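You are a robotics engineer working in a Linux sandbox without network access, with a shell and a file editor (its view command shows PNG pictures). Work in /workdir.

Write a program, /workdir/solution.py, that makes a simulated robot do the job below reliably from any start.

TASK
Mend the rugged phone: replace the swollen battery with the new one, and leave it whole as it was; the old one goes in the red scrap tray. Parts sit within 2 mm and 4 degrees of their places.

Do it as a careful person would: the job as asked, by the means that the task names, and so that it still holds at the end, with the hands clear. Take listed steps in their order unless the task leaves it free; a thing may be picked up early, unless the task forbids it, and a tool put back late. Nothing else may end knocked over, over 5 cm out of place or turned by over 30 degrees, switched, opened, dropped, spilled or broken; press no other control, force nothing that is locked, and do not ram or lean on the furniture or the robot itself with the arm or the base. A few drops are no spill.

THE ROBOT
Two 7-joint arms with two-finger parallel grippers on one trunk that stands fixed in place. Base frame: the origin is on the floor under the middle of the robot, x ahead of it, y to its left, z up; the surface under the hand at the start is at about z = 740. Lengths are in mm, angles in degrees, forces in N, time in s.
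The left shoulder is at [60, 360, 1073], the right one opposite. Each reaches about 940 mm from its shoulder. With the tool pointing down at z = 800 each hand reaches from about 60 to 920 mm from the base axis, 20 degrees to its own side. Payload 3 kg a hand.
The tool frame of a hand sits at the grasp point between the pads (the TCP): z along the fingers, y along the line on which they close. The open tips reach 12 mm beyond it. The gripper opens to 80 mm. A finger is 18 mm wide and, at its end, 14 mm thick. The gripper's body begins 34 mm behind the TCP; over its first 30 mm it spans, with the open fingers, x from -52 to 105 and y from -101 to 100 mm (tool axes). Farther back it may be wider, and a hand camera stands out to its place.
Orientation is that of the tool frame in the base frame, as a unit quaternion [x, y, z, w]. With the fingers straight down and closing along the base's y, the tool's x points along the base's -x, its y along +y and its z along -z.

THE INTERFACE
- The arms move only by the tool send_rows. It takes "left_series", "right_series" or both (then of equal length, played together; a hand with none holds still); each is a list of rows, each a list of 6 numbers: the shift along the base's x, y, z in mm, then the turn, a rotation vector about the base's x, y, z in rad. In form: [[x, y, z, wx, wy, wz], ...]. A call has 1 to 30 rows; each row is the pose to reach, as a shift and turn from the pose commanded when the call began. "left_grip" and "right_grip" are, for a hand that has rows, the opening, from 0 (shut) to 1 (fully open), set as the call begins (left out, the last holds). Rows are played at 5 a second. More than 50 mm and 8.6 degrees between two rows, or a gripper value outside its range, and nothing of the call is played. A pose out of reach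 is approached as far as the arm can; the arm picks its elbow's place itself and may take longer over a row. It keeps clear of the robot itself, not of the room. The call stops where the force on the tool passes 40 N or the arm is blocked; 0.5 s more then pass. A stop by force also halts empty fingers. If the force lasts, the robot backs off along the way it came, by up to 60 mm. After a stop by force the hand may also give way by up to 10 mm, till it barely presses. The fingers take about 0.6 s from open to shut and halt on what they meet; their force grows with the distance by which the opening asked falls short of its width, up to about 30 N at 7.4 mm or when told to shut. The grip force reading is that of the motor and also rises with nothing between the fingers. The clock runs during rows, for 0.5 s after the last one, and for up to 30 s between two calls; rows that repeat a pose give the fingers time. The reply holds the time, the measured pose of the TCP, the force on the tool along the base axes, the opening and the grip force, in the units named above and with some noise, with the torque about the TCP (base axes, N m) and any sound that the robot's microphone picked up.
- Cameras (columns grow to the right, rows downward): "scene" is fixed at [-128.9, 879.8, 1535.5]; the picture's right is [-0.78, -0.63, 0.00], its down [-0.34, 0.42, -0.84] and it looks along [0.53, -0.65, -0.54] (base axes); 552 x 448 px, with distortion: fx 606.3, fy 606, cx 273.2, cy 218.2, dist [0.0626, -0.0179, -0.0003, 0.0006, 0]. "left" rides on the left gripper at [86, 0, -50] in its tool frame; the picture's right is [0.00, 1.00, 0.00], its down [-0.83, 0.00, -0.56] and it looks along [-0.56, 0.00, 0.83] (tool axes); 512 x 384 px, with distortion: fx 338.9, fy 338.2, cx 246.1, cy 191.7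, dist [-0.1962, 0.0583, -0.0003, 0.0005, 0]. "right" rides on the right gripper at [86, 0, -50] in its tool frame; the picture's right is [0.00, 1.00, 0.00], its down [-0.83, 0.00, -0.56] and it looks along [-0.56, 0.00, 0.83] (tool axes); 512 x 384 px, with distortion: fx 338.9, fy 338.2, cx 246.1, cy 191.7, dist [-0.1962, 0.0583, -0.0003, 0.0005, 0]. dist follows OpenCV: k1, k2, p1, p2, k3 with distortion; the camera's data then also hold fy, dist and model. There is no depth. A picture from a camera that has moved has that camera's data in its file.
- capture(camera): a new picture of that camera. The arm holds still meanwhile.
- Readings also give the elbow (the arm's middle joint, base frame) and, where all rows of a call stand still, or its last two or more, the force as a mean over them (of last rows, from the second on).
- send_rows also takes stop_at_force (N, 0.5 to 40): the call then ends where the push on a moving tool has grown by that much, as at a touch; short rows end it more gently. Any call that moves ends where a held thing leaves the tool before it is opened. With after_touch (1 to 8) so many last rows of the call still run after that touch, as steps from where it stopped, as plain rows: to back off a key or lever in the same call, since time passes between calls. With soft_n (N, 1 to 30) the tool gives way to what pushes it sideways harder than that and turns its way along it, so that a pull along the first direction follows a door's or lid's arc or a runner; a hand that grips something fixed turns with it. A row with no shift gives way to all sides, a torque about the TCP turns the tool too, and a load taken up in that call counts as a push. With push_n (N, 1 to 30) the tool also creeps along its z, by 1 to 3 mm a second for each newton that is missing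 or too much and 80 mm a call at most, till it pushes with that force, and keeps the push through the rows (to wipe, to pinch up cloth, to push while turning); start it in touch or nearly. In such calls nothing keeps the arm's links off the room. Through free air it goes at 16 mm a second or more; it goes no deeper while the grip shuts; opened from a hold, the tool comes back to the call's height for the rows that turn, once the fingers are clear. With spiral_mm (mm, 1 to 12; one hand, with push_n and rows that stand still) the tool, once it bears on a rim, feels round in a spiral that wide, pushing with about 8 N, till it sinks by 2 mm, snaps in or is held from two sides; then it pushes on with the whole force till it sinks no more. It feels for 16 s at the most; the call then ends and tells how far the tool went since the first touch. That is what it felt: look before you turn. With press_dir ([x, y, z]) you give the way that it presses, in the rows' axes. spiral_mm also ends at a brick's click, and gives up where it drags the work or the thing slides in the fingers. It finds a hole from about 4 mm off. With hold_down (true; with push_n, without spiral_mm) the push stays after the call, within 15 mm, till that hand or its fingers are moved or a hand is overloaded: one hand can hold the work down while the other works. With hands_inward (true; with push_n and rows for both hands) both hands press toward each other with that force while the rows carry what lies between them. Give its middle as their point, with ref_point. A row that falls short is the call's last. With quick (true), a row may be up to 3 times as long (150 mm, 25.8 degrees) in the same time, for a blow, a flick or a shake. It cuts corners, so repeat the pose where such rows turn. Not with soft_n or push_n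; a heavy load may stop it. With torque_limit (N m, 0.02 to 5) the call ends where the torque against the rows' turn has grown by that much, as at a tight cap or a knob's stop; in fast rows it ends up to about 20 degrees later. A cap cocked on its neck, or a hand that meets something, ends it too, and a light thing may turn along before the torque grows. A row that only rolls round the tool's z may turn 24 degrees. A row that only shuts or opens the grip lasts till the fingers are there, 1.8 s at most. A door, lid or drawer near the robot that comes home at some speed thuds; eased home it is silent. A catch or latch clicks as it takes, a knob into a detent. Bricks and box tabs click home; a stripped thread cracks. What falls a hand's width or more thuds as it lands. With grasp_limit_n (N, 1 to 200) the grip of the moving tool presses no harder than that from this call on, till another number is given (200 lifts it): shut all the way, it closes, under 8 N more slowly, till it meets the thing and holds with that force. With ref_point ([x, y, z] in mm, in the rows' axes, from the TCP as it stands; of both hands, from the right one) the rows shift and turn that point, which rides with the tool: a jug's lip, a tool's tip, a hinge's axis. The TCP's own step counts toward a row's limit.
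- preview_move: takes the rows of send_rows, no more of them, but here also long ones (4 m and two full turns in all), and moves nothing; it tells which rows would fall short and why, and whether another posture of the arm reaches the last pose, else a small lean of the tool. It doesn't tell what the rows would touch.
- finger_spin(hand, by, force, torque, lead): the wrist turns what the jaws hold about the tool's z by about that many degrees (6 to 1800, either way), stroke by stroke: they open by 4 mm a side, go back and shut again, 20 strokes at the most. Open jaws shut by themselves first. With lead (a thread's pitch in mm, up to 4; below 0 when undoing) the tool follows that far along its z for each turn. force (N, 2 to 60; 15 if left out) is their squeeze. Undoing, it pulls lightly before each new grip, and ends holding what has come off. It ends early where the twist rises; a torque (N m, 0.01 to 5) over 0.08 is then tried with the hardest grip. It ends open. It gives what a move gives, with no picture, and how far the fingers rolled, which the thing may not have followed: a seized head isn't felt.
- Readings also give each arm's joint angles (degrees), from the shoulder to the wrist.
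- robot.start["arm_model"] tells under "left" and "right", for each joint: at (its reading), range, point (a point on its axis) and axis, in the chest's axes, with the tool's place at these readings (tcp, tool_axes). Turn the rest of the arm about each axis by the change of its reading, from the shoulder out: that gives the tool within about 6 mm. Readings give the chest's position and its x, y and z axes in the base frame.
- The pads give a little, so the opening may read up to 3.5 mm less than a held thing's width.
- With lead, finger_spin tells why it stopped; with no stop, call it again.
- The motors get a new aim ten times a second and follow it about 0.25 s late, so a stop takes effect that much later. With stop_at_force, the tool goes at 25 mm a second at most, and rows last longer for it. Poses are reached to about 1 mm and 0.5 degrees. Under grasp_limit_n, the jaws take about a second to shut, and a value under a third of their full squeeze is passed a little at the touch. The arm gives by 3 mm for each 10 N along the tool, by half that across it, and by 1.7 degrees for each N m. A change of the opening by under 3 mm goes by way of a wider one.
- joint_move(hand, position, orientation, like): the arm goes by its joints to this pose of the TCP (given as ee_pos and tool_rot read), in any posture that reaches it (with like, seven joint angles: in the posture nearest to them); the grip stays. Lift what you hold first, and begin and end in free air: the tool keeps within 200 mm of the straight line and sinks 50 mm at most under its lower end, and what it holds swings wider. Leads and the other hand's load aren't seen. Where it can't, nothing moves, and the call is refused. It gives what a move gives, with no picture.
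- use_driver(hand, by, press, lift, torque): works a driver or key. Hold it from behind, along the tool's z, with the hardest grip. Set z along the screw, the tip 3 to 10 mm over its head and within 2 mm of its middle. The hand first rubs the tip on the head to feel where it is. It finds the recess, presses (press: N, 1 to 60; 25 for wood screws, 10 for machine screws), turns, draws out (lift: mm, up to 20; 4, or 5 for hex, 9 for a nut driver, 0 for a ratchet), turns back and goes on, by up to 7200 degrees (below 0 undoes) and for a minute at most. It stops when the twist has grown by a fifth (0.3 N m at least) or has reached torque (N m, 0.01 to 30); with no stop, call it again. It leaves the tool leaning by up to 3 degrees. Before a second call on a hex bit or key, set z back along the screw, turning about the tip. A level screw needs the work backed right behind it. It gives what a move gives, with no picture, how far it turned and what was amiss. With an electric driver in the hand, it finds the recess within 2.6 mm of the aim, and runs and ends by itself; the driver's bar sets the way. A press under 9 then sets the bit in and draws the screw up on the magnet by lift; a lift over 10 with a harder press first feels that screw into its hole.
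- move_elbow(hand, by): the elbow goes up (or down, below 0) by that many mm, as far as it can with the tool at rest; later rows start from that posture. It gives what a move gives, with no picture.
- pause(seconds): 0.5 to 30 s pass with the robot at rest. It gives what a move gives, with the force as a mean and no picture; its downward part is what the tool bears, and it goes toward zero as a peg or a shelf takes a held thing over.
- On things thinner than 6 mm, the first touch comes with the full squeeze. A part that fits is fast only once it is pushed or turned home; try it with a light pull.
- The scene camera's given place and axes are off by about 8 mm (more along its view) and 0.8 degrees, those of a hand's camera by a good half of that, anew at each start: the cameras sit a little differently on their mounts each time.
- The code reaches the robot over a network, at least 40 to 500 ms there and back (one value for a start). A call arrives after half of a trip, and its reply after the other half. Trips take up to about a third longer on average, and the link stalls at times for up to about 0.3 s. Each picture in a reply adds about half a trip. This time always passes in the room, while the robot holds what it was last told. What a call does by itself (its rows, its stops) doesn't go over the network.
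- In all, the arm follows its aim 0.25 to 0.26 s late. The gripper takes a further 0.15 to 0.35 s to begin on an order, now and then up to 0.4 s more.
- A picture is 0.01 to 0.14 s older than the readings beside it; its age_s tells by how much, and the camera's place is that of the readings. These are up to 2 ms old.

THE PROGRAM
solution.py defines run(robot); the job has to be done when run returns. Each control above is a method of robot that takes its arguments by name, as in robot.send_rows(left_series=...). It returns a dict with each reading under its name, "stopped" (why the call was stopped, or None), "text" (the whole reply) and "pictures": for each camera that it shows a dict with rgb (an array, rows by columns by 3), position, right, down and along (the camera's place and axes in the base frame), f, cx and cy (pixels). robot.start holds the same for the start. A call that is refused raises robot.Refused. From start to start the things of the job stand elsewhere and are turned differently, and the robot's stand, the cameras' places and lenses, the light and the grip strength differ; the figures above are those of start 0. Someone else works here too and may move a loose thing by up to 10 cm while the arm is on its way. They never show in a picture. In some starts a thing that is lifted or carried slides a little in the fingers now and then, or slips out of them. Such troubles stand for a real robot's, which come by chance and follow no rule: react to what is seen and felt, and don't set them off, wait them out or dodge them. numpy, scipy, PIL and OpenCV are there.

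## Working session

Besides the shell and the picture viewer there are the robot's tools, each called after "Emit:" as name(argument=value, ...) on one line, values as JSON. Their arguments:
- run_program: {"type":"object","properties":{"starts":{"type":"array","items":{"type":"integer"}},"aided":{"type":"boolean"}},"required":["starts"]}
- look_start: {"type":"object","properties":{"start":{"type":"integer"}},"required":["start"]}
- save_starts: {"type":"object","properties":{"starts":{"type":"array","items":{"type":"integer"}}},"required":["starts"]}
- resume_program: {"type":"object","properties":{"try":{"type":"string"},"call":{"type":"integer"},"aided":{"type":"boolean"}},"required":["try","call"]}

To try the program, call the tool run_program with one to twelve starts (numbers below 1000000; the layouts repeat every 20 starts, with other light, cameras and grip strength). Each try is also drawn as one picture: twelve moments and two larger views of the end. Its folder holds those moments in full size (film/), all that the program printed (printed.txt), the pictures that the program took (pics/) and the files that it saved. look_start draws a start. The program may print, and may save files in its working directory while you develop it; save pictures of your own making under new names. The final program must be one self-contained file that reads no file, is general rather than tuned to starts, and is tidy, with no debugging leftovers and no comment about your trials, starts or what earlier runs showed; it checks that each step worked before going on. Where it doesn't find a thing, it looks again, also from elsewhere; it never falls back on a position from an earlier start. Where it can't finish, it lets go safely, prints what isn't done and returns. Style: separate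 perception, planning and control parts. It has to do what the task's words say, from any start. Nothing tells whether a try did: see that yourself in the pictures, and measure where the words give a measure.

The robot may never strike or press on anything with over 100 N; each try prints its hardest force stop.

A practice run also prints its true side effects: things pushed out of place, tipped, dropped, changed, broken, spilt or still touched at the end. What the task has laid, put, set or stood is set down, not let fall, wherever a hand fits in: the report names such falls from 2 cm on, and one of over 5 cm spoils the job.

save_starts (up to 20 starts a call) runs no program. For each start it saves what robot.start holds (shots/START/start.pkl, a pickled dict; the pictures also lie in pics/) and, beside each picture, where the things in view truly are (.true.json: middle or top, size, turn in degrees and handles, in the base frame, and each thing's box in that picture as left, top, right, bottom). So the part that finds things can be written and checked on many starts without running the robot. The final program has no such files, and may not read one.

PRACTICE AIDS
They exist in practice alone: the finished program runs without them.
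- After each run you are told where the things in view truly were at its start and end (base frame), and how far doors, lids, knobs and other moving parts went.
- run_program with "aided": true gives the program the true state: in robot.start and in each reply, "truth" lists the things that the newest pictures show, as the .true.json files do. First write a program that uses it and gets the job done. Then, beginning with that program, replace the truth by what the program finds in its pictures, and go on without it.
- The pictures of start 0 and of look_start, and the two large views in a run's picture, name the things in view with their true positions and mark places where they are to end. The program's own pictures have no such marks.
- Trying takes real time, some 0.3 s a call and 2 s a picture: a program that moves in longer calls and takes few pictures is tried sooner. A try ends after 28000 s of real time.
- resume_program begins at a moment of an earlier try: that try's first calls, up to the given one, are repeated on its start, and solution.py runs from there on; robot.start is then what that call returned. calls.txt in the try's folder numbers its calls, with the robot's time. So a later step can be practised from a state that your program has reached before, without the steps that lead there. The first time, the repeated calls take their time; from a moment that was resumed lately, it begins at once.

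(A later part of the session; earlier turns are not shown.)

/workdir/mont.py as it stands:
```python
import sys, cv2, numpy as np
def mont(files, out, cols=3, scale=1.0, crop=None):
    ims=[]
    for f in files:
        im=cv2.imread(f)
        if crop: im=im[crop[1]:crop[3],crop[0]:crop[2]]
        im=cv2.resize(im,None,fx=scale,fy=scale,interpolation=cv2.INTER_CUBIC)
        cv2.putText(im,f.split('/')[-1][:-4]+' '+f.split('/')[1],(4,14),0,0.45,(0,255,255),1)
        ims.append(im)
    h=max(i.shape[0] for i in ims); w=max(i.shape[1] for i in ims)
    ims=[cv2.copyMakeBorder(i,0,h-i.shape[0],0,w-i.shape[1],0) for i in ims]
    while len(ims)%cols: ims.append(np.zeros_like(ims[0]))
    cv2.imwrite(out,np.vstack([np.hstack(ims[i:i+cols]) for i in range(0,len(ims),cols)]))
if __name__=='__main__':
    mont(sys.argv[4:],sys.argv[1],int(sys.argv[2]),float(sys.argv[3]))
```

```bash
cd /workdir && for s in 1 3 6; do echo == $s; grep -E "shut|^l (y|x|rz|back|lift)|torque" runs/012_start$s/printed.txt | cut -c1-200 | head -22; done
```

```text
== 1
l shut     t=13.1 pos=[467.0, -75.2, 777.6] err=[0.0, -0.2, 0.6] rpy=[-0.1, 0.0, 0.0] F=[0.08, 0.09, 0.1] w=57.3 gf=23.9 []
l y        t=14.8 pos=[467.0, -75.2, 777.6] err=[0.0, 0.5, 0.6] rpy=[-0.1, 0.0, 0.0] F=[0.39, 0.36, 0.06] w=57.3 gf=24.0 []
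     torque [-0.01, -0.01, 0.0]
l y        t=16.3 pos=[467.1, -75.4, 777.6] err=[0.1, 1.0, 0.6] rpy=[0.0, 0.0, 0.0] F=[-0.7, 3.18, 0.83] w=57.3 gf=24.4 []
     torque [0.01, -0.04, -0.02]
l y        t=17.8 pos=[467.1, -75.4, 777.6] err=[0.1, 1.7, 0.6] rpy=[0.0, 0.0, 0.0] F=[-1.57, 4.32, 3.2] w=57.3 gf=23.4 []
     torque [-0.03, 0.0, -0.06]
l y        t=19.3 pos=[467.2, -75.5, 777.7] err=[0.2, 2.3, 0.7] rpy=[0.1, 0.0, 0.0] F=[-1.94, 7.05, 2.99] w=57.3 gf=23.9 []
     torque [0.01, -0.01, -0.05]
l y        t=20.8 pos=[467.2, -75.5, 777.6] err=[0.2, 3.0, 0.6] rpy=[0.1, 0.0, 0.0] F=[-2.55, 7.94, 4.18] w=57.3 gf=24.1 []
     torque [-0.02, 0.05, -0.06]
l y        t=22.3 pos=[467.3, -75.6, 777.7] err=[0.3, 3.6, 0.7] rpy=[0.2, 0.0, 0.0] F=[-4.02, 11.33, 5.79] w=57.3 gf=24.3 []
     torque [0.01, -0.05, -0.09]
l y        t=23.8 pos=[467.4, -75.7, 777.7] err=[0.4, 4.2, 0.7] rpy=[0.2, 0.0, 0.0] F=[-3.22, 10.92, 5.9] w=57.3 gf=24.3 []
     torque [-0.01, -0.01, -0.07]
l y        t=25.2 pos=[467.5, -75.8, 777.7] err=[0.5, 4.8, 0.7] rpy=[0.2, 0.0, 0.0] F=[-2.51, 12.71, 5.82] w=57.3 gf=24.0 []
     torque [0.01, -0.03, -0.12]
l back     t=26.3 pos=[467.4, -74.6, 777.6] err=[0.4, 0.4, 0.6] rpy=[-0.1, 0.0, 0.0] F=[1.0, -2.1, 0.8] w=57.3 gf=23.7 ['heard: pop']
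l lift     t=28.1 pos=[467.5, -74.6, 779.1] err=[0.5, 0.4, 0.1] rpy=[-0.1, 0.0, 0.0] F=[0.54, -0.37, 0.08] w=57.3 gf=23.8 []
l lift     t=30.5 pos=[466.5, -75.0, 798.9] err=[-0.5, 0.0, -0.1] rpy=[0.0, 0.0, 0.0] F=[0.02, 0.17, -0.16] w=57.3 gf=24.4 []
l shut     t=48.6 pos=[469.2, -74.8, 778.8] err=[-0.1, 0.0, 0.0] rpy=[0.0, 0.0, 0.0] F=[0.02, -0.09, -0.02] w=45.6 gf=23.6 []
l y        t=50.4 pos=[469.2, -74.8, 778.8] err=[-0.1, 0.7, 0.0] rpy=[0.0, 0.0, 0.0] F=[-0.2, -0.13, -0.26] w=45.6 gf=23.8 []
== 3
l shut     t=12.4 pos=[517.2, -25.3, 777.3] err=[0.2, -0.3, 0.3] rpy=[0.0, 0.0, 0.0] F=[0.09, 0.01, 0.03] w=57.0 gf=38.2 []
l x        t=13.9 pos=[517.2, -25.3, 777.3] err=[-0.5, -0.3, 0.3] rpy=[0.0, 0.0, 0.0] F=[-0.09, 0.13, -0.05] w=57.0 gf=37.7 []
     torque [0.02, -0.01, 0.0]
l x        t=15.3 pos=[517.7, -25.4, 777.3] err=[-0.7, -0.4, 0.3] rpy=[0.1, 0.0, 0.0] F=[-2.63, 0.24, 0.91] w=57.0 gf=37.9 []
     torque [-0.02, -0.02, 0.01]
l x        t=16.7 pos=[517.7, -25.4, 777.3] err=[-1.4, -0.4, 0.3] rpy=[0.1, 0.0, 0.0] F=[-4.06, 0.94, 1.07] w=57.0 gf=38.1 []
     torque [-0.05, -0.03, 0.0]
l x        t=18.1 pos=[517.8, -25.4, 777.3] err=[-2.0, -0.4, 0.3] rpy=[0.1, 0.0, 0.0] F=[-4.05, 0.71, 1.11] w=57.0 gf=38.1 []
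     torque [-0.02, -0.02, 0.02]
l x        t=19.5 pos=[517.8, -25.5, 777.3] err=[-2.7, -0.5, 0.3] rpy=[0.1, 0.1, 0.0] F=[-7.56, 1.99, 2.22] w=57.0 gf=38.1 []
     torque [-0.01, -0.04, 0.04]
l x        t=20.9 pos=[518.0, -25.4, 777.4] err=[-3.2, -0.4, 0.4] rpy=[0.1, 0.1, 0.0] F=[-9.74, 1.44, 4.4] w=57.0 gf=37.8 []
     torque [-0.05, -0.02, 0.06]
l x        t=22.3 pos=[518.0, -25.4, 777.4] err=[-3.9, -0.4, 0.4] rpy=[0.1, 0.1, 0.0] F=[-9.93, 1.4, 4.72] w=57.0 gf=38.1 []
     torque [-0.02, -0.01, 0.05]
l x        t=23.6 pos=[518.1, -25.5, 777.4] err=[-4.5, -0.5, 0.4] rpy=[0.1, 0.1, 0.0] F=[-13.87, 2.4, 5.68] w=57.0 gf=37.8 []
     torque [-0.04, -0.08, 0.13]
l back     t=24.6 pos=[518.0, -25.4, 777.4] err=[1.0, -0.4, 0.4] rpy=[0.0, 0.0, 0.0] F=[0.9, -2.5, 2.1] w=57.0 gf=38.0 []
l lift     t=26.1 pos=[517.2, -24.7, 778.5] err=[0.2, 0.3, -0.5] rpy=[0.0, 0.0, 0.0] F=[0.28, 0.28, 0.44] w=57.0 gf=38.3 ['heard: pop']
l lift     t=28.2 pos=[517.4, -24.8, 798.5] err=[0.4, 0.2, -0.5] rpy=[0.0, 0.0, 0.0] F=[0.16, 0.22, -0.26] w=57.0 gf=38.2 []
l shut     t=45.3 pos=[516.5, -24.8, 776.9] err=[-0.5, 0.2, -0.1] rpy=[0.1, 0.0, 0.0] F=[0.01, 0.05, -0.05] w=45.1 gf=37.9 []
l x        t=46.8 pos=[517.0, -25.3, 776.9] err=[-0.7, -0.3, -0.1] rpy=[0.1, 0.0, 0.0] F=[-0.89, 0.83, 0.45] w=45.1 gf=38.0 []
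== 6
l shut     t=12.6 pos=[564.9, 75.3, 783.2] err=[-0.9, 0.7, -0.2] rpy=[-0.1, 0.0, 0.1] F=[-0.28, -0.09, 0.14] w=57.0 gf=28.6 []
l rz       t=14.0 pos=[564.9, 75.2, 783.2] err=[-0.9, 0.6, -0.2] rpy=[-0.1, 0.0, 0.5] F=[-0.31, 0.23, 0.06] w=57.0 gf=28.9 []
     torque [-0.05, 0.0, -0.08]
l rz       t=15.4 pos=[565.0, 75.2, 783.1] err=[-0.8, 0.6, -0.3] rpy=[-0.1, 0.0, 1.3] F=[0.09, 0.02, 0.14] w=57.0 gf=29.0 ['heard: pop']
     torque [0.01, 0.02, -0.03]
l back     t=16.3 pos=[565.0, 75.3, 783.1] err=[-0.8, 0.7, -0.3] rpy=[-0.1, 0.0, 0.2] F=[0.5, 0.2, 0.2] w=57.0 gf=29.0 []
l lift     t=17.9 pos=[564.7, 75.0, 785.0] err=[-1.1, 0.4, -0.4] rpy=[-0.1, 0.0, 0.2] F=[-0.16, -0.34, -0.06] w=57.0 gf=29.0 []
l lift     t=19.9 pos=[564.5, 75.2, 804.7] err=[-1.3, 0.6, -0.7] rpy=[-0.1, 0.0, 0.2] F=[-0.29, 0.14, -0.01] w=57.0 gf=28.9 []
l shut     t=36.9 pos=[568.1, 74.9, 776.9] err=[1.1, -0.1, -0.1] rpy=[-0.1, 0.0, 0.2] F=[0.01, 0.05, 0.07] w=45.7 gf=28.8 []
l rz       t=38.4 pos=[568.1, 74.9, 776.9] err=[1.1, -0.1, -0.1] rpy=[-0.1, 0.0, 0.7] F=[-0.18, 0.06, 0.33] w=45.7 gf=28.8 ['heard: pop']
     torque [0.01, 0.0, -0.03]
l back     t=39.4 pos=[568.1, 74.9, 776.8] err=[1.1, -0.1, -0.2] rpy=[-0.1, 0.0, 0.1] F=[-0.7, -0.2, -0.2] w=45.7 gf=28.8 []
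l lift     t=40.8 pos=[568.1, 75.0, 778.7] err=[1.1, 0.0, -0.3] rpy=[-0.1, 0.0, 0.1] F=[0.01, -0.04, -0.08] w=45.7 gf=28.7 []
l lift     t=42.9 pos=[567.1, 75.2, 799.5] err=[0.1, 0.2, 0.5] rpy=[-0.1, 0.0, 0.1] F=[-0.3, -0.01, -0.19] w=45.7 gf=28.2 []
```

```bash
cd /workdir && cat > sheet.py <<'EOF'
import pickle, sys, cv2, numpy as np
def load(run):
    S=pickle.load(open(f'runs/{run}/shots.pkl','rb'))
    for s in S: s['pic']['rgb']=cv2.imdecode(s['pic']['rgb'],1)
    return S
def sheet(ims,out,cols):
    ims=list(ims)
    while len(ims)%cols: ims.append(np.zeros_like(ims[0]))
    cv2.imwrite(out,np.vstack([np.hstack(ims[i:i+cols]) for i in range(0,len(ims),cols)]))
if __name__=='__main__':
    S=load(sys.argv[1]); idx=[int(a) for a in sys.argv[3:]]
    if not idx: print([(i,s['tag']) for i,s in enumerate(S)]); print(S[0]['pic'].keys())
    else:
        ims=[]
        for i in idx:
            im=S[i]['pic']['rgb'][:,:,::-1].copy(); cv2.putText(im,f"{i} {S[i]['tag']}",(4,14),0,0.5,(0,255,255),1); ims.append(im)
        sheet(ims,sys.argv[2],3)
EOF
python sheet.py 011_start2 x; python sheet.py 011_start2 my/a.png 0 1 5 6 7 9 11 12 14; python - <<'EOF'
import pickle,numpy as np
s=pickle.load(open('/workdir/shots/0/start.pkl','rb'))
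print(s.keys())
for h in ('left','right'):
    m=s['arm_model'][h]
    print(h, m if not isinstance(m,dict) else {k:v for k,v in m.items()})
for i in range(20):
    s=pickle.load(open(f'/workdir/shots/{i}/start.pkl','rb'))
    print(i,s['left_ee_pos'],s['left_tool_rot'],s['right_ee_pos'],s['right_tool_rot'],s['chest position'],np.round(s['pictures']['scene']['position']))
EOF
```

```text
[(0, 'overview'), (1, 'calib'), (2, 'calib'), (3, 'calib'), (4, 'calib'), (5, 'calib'), (6, 'look phone back cover'), (7, 'above phone back cover'), (8, 'held0 phone back cover'), (9, 'held1 phone back cover'), (10, 'held2 phone back cover'), (11, 'placed phone back cover'), (12, 'phone'), (13, 'look inner seal lid'), (14, 'above inner seal lid'), (15, 'held0 inner seal lid'), (16, 'held1 inner seal lid'), (17, 'held2 inner seal lid'), (18, 'placed inner seal lid'), (19, 'tray'), (20, 'phone'), (21, 'look swollen battery'), (22, 'above swollen battery'), (23, 'held0 swollen battery'), (24, 'held1 swollen battery'), (25, 'held2 swollen battery'), (26, 'placed swollen battery'), (27, 'phone'), (28, 'look new battery'), (29, 'above new battery'), (30, 'held0 new battery'), (31, 'held1 new battery'), (32, 'held2 new battery'), (33, 'held3 new battery'), (34, 'held4 new battery'), (35, 'placed new battery'), (36, 'look inner seal lid'), (37, 'above inner seal lid'), (38, 'held0 inner seal lid'), (39, 'held1 inner seal lid'), (40, 'held2 inner seal lid'), (41, 'held3 inner seal lid'), (42, 'held4 inner seal lid'), (43, 'placed inner seal lid'), (44, 'look phone back cover'), (45, 'above phone back cover'), (46, 'held0 phone back cover'), (47, 'held1 phone back cover'), (48, 'held2 phone back cover'), (49, 'held3 phone back cover'), (50, 'held4 phone back cover'), (51, 'placed phone back cover'),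 (52, 'overview')]
dict_keys(['position', 'right', 'down', 'along', 'f', 'cx', 'cy', 'fy', 'dist', 'model', 'age_s', 'rgb'])
dict_keys(['stopped', 'text', 'time_s', 'left_ee_pos', 'left_tool_rot', 'left_force', 'left_torque', 'left_grip_width', 'left_grasp_force', 'left_joint angles', 'left_elbow', 'right_ee_pos', 'right_tool_rot', 'right_force', 'right_torque', 'right_grip_width', 'right_grasp_force', 'right_joint angles', 'right_elbow', 'chest position', 'chest axes', 'pictures', 'arm_model'])
left {'at': [6.04, -25.95, 8.16, 145.31, 4.1, 60.47, 11.38], 'range': [[-164.0, 164.0], [-99.0, 99.0], [-164.0, 164.0], [6.0, 174.0], [-164.0, 164.0], [-33.0, 179.0], [-209.0, 119.0]], 'point': [[60.0, 360.0, 0.0], [60.0, 360.0, 0.0], [-77.5, 374.6, 284.1], [-5.7, 355.2, 319.9], [360.4, 275.5, 202.2], [360.4, 275.5, 202.2], [446.7, 258.1, 95.2]], 'axis': [[0.0, 0.0, -1.0], [0.1053, 0.9944, 0.0], [0.4352, -0.0461, -0.8992], [0.2312, 0.9709, 0.0621], [-0.853, 0.1716, 0.4929], [0.1972, 0.9804, 0.0], [0.0, 0.0, 1.0]], 'slides': [False, False, False, False, False, False, False], 'tcp': [446.7, 258.1, -4.8], 'tool_axes': [[-1.0, 0.0, 0.0], [0.0, 1.0, 0.0], [0.0, 0.0, -1.0]]}
right {'at': [16.67, 6.99, 5.33, 109.0, -0.72, 64.05, 22.28], 'range': [[-164.0, 164.0], [-99.0, 99.0], [-164.0, 164.0], [6.0, 174.0], [-164.0, 164.0], [-33.0, 179.0], [-209.0, 119.0]], 'point': [[60.0, -360.0, 0.0], [60.0, -360.0, 0.0], [96.8, -349.0, 313.7], [172.7, -318.2, 303.7], [526.0, -174.6, 209.8], [526.0, -174.6, 209.8], [607.4, -141.3, 102.7]], 'axis': [[0.0, 0.0, 1.0], [-0.2868, 0.958, 0.0], [0.1165, 0.0349, 0.9926], [-0.374, 0.9274, 0.0113], [0.832, 0.3409, -0.4377], [-0.3791, 0.9254, 0.0001], [-0.0001, 0.0, -1.0]], 'slides': [False, False, False, False, False, False, False], 'tcp': [607.4, -141.3, 2.7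], 'tool_axes': [[-1.0, 0.0, 0.0001], [0.0, 1.0, 0.0], [-0.0001, 0.0, -1.0]]}
0 [446.9, 257.9, 1068.3] [0.0, 1.0, 0.0, 0.0] [607.5, -141.2, 1075.7] [0.0, 1.0, 0.0, 0.0] [0.1, -0.2, 1072.9] [-129.  880. 1536.]
1 [638.8, 119.6, 1020.9] [0.0, 1.0, 0.0, 0.0] [510.3, -278.4, 1067.4] [0.0, 1.0, 0.0, 0.0] [0.1, 0.2, 1072.9] [   3. -614. 1323.]
2 [551.4, 427.4, 995.9] [0.0, 1.0, 0.0, 0.0] [409.6, -30.8, 1084.4] [0.0, 1.0, 0.0, 0.0] [0.0, -0.1, 1072.9] [  -3.  635. 1389.]
3 [579.3, 220.9, 997.6] [0.0, 1.0, 0.0, 0.0] [547.4, -315.8, 1035.8] [0.0, 1.0, 0.0, 0.0] [-0.2, 0.1, 1073.0] [  -4. -563. 1385.]
4 [525.6, 209.1, 1045.5] [0.0, 1.0, 0.0, 0.0] [591.8, -259.0, 1016.5] [0.0, 1.0, 0.0, 0.0] [-0.0, 0.0, 1073.0] [  78.  537. 1348.]
5 [591.3, 340.9, 1101.1] [0.0, 1.0, 0.0, 0.0] [493.9, -186.4, 1022.9] [0.0, 1.0, 0.0, 0.0] [0.1, -0.1, 1072.9] [ 294.  703. 1447.]
6 [513.8, 325.2, 1059.7] [0.0, 1.0, 0.0, 0.0] [661.2, -214.3, 1019.8] [0.0, 1.0, 0.0, 0.0] [0.2, -0.2, 1072.9] [ 411.   85. 1716.]
7 [526.0, 188.3, 1021.0] [0.0, 1.0, 0.0, 0.0] [564.0, -341.8, 1091.1] [0.0, 1.0, 0.0, 0.0] [0.0, 0.0, 1073.0] [ 233. -208. 1714.]
8 [635.1, 187.9, 1084.8] [0.0, 1.0, 0.0, 0.0] [574.1, -295.0, 1034.0] [0.0, 1.0, 0.0, 0.0] [0.1, 0.1, 1073.1] [ 344.  503. 1504.]
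9 [490.7, 498.6, 1042.6] [0.0, 1.0, 0.0, 0.0] [670.6, -126.5, 1015.6] [0.0, 1.0, 0.0, 0.0] [-0.1, 0.0, 1073.0] [  20. -324. 1872.]
10 [499.6, 347.4, 1025.7] [0.0, 1.0, 0.0, 0.0] [540.3, -141.8, 1070.6] [0.0, 1.0, 0.0, 0.0] [0.2, -0.0, 1073.1] [-133. 1648. 2120.]
11 [501.0, 259.9, 1000.7] [0.0, 1.0, 0.0, 0.0] [514.9, -186.8, 1020.2] [0.0, 1.0, 0.0, 0.0] [-0.1, -0.2, 1073.1] [-427. 1591. 1924.]
12 [395.4, 373.9, 1093.6] [0.0, 1.0, 0.0, 0.0] [613.9, -25.5, 1089.4] [0.0, 1.0, 0.0, 0.0] [-0.0, -0.1, 1073.0] [ 125.  824. 1335.]
13 [490.5, 335.5, 1006.4] [0.0, 1.0, 0.0, 0.0] [608.9, -139.8, 1068.0] [0.0, 1.0, 0.0, 0.0] [-0.0, -0.0, 1073.0] [ 252.  -70. 1680.]
14 [556.4, 244.2, 1026.7] [0.0, 1.0, 0.0, 0.0] [587.9, -278.3, 995.5] [0.0, 1.0, 0.0, 0.0] [0.1, 0.1, 1072.9] [ 236. -173. 1661.]
15 [633.3, 244.2, 1016.6] [0.0, 1.0, 0.0, 0.0] [582.1, -273.8, 1020.7] [0.0, 1.0, 0.0, 0.0] [-0.1, -0.1, 1072.9] [ 243.  534. 1479.]
16 [485.3, 387.0, 1044.2] [0.0, 1.0, 0.0, 0.0] [407.0, -52.7, 1051.9] [0.0, 1.0, 0.0, 0.0] [0.1, 0.0, 1073.0] [  99. 1251. 1149.]
17 [489.4, 244.8, 1051.4] [0.0, 1.0, 0.0, 0.0] [573.4, -206.4, 1095.3] [0.0, 1.0, 0.0, 0.0] [0.0, -0.1, 1073.0] [  76.  546. 1500.]
18 [432.6, 334.0, 1061.9] [0.0, 1.0, 0.0, 0.0] [536.8, -132.2, 1038.5] [0.0, 1.0, -0.001, 0.001] [-0.1, 0.0, 1073.0] [-300. 1615. 2160.]
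19 [565.3, 243.4, 1061.2] [0.0, 1.0, 0.0, 0.0] [511.9, -182.6, 1065.3] [0.0, 1.0, 0.0, 0.0] [-0.0, -0.0, 1072.9] [ 286.  685. 1368.]
```

View /workdir/my/a.png

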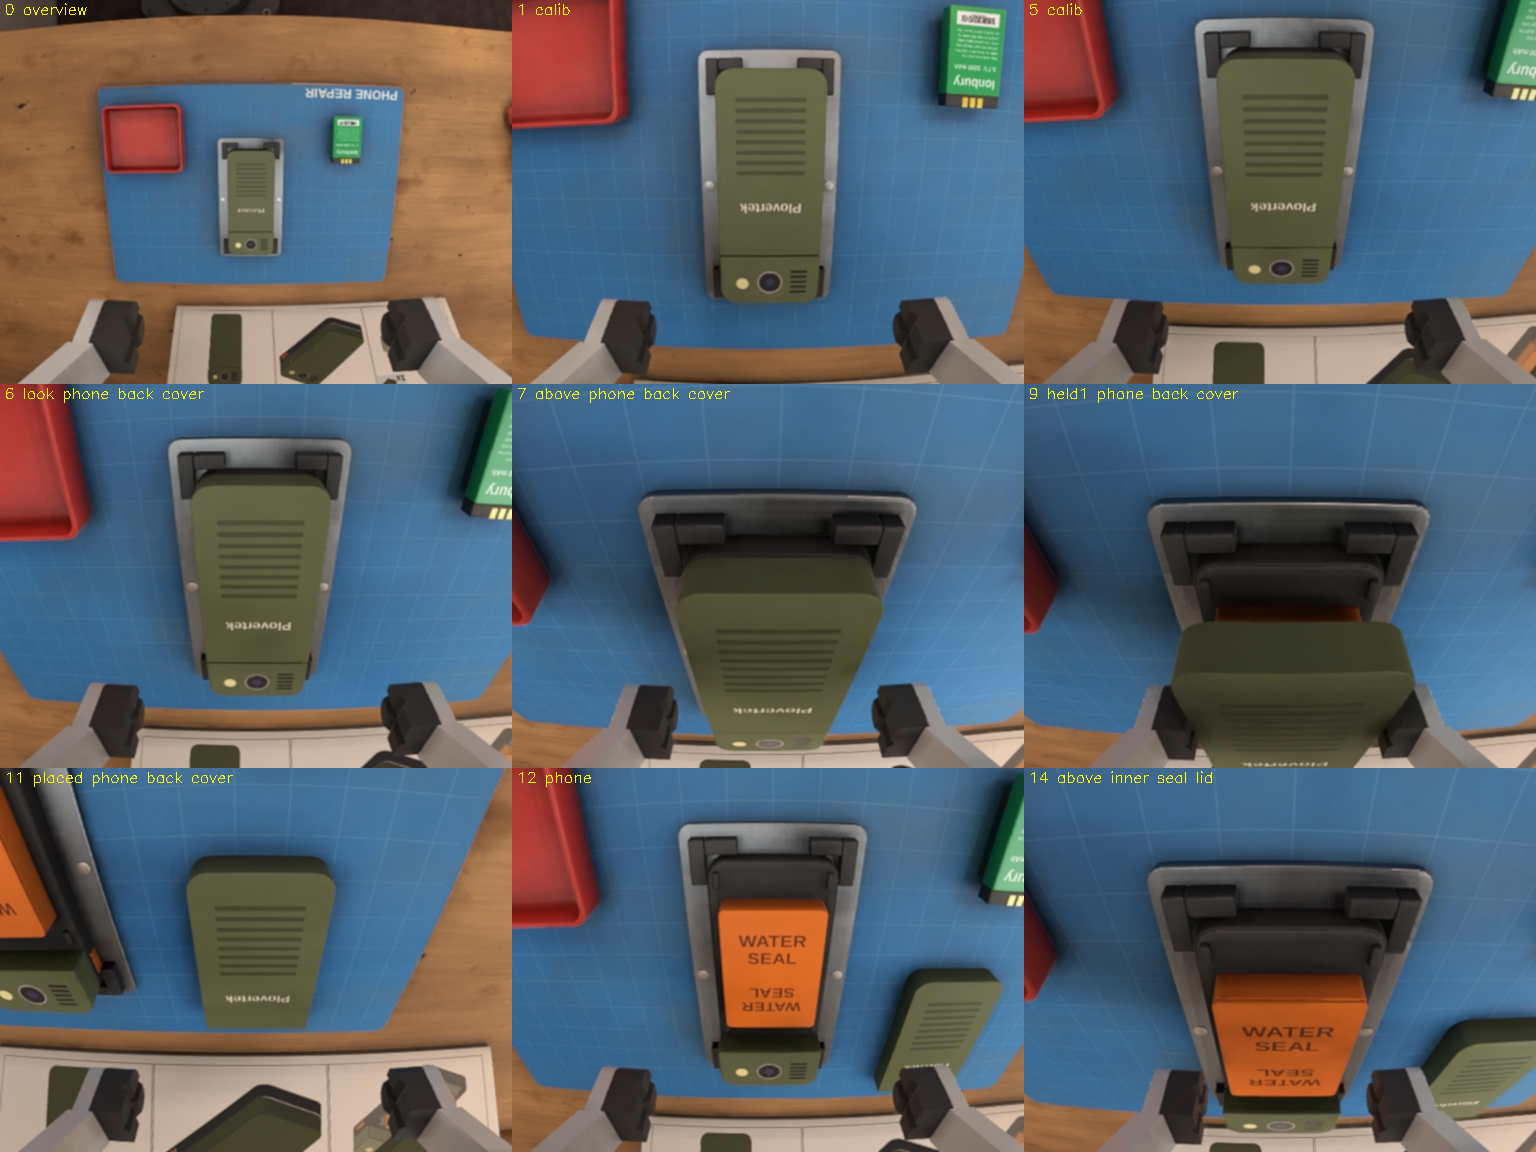

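```bash
cd /workdir && python sheet.py 011_start2 my/a.png 19 20 22 24 27 29 31 33 35; python sheet.py 011_start2 my/b.png 36 37 39 41 44 45 47 49 26
```

```text
(no output)
```

View /workdir/my/a.png

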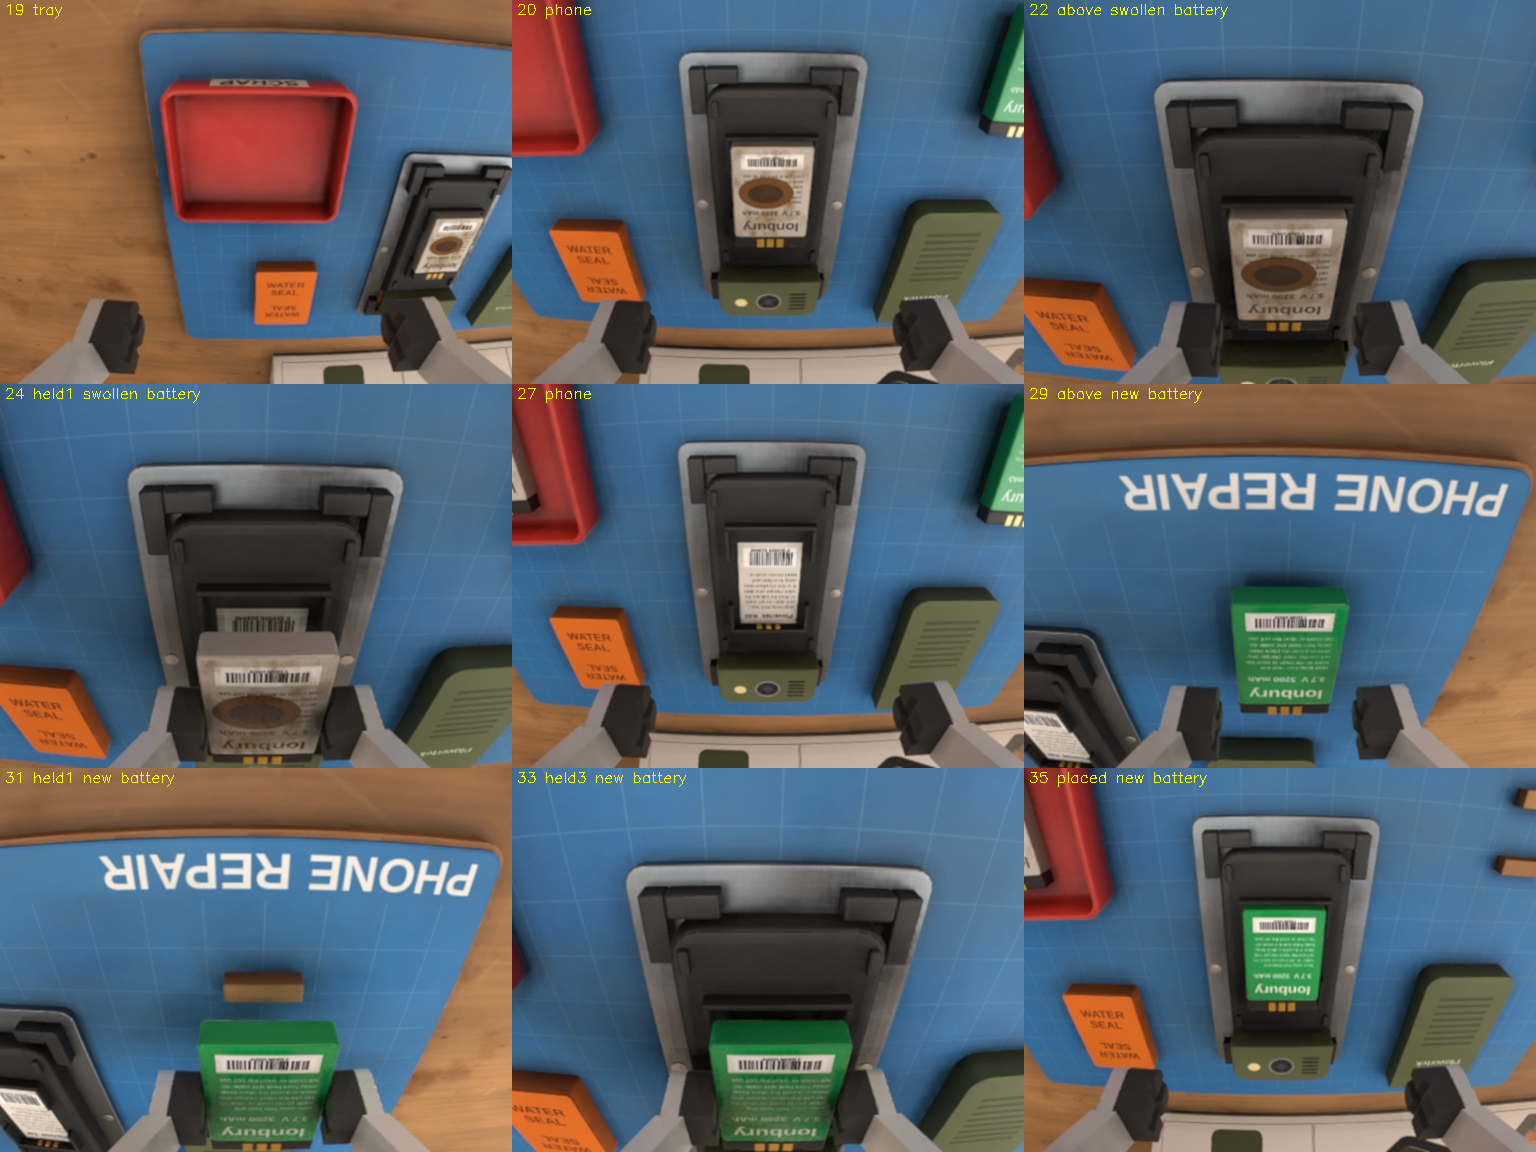

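View /workdir/my/b.png

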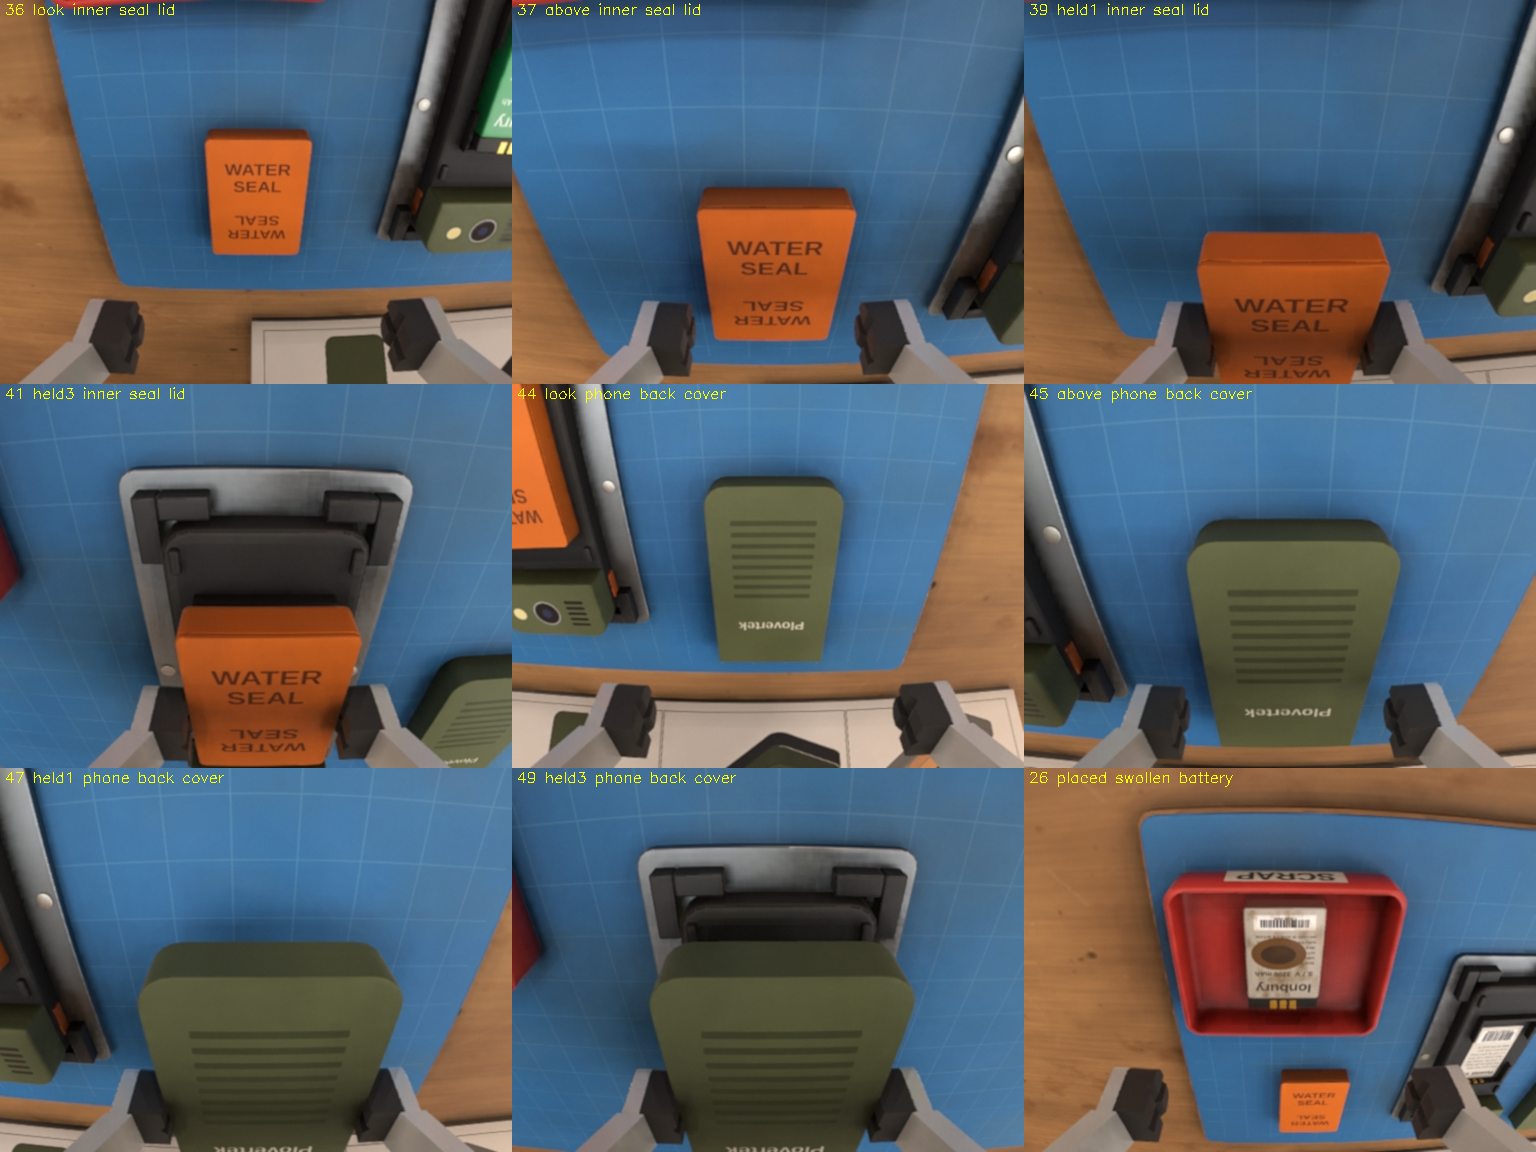

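```bash
cd /workdir && ls shots/0 shots/0/pics; python mont.py my/a.png 5 0.55 $(for i in $(seq 0 19); do ls shots/$i/pics/*scene.png; done); python mont.py my/b.png 8 0.37 $(for i in $(seq 0 19); do ls shots/$i/pics/*left.png shots/$i/pics/*right.png; done)
```

```text
shots/0:
pics
start.pkl

shots/0/pics:
000_left.json
000_left.png
000_left.true.json
000_right.json
000_right.png
000_right.true.json
000_scene.json
000_scene.png
000_scene.true.json
```

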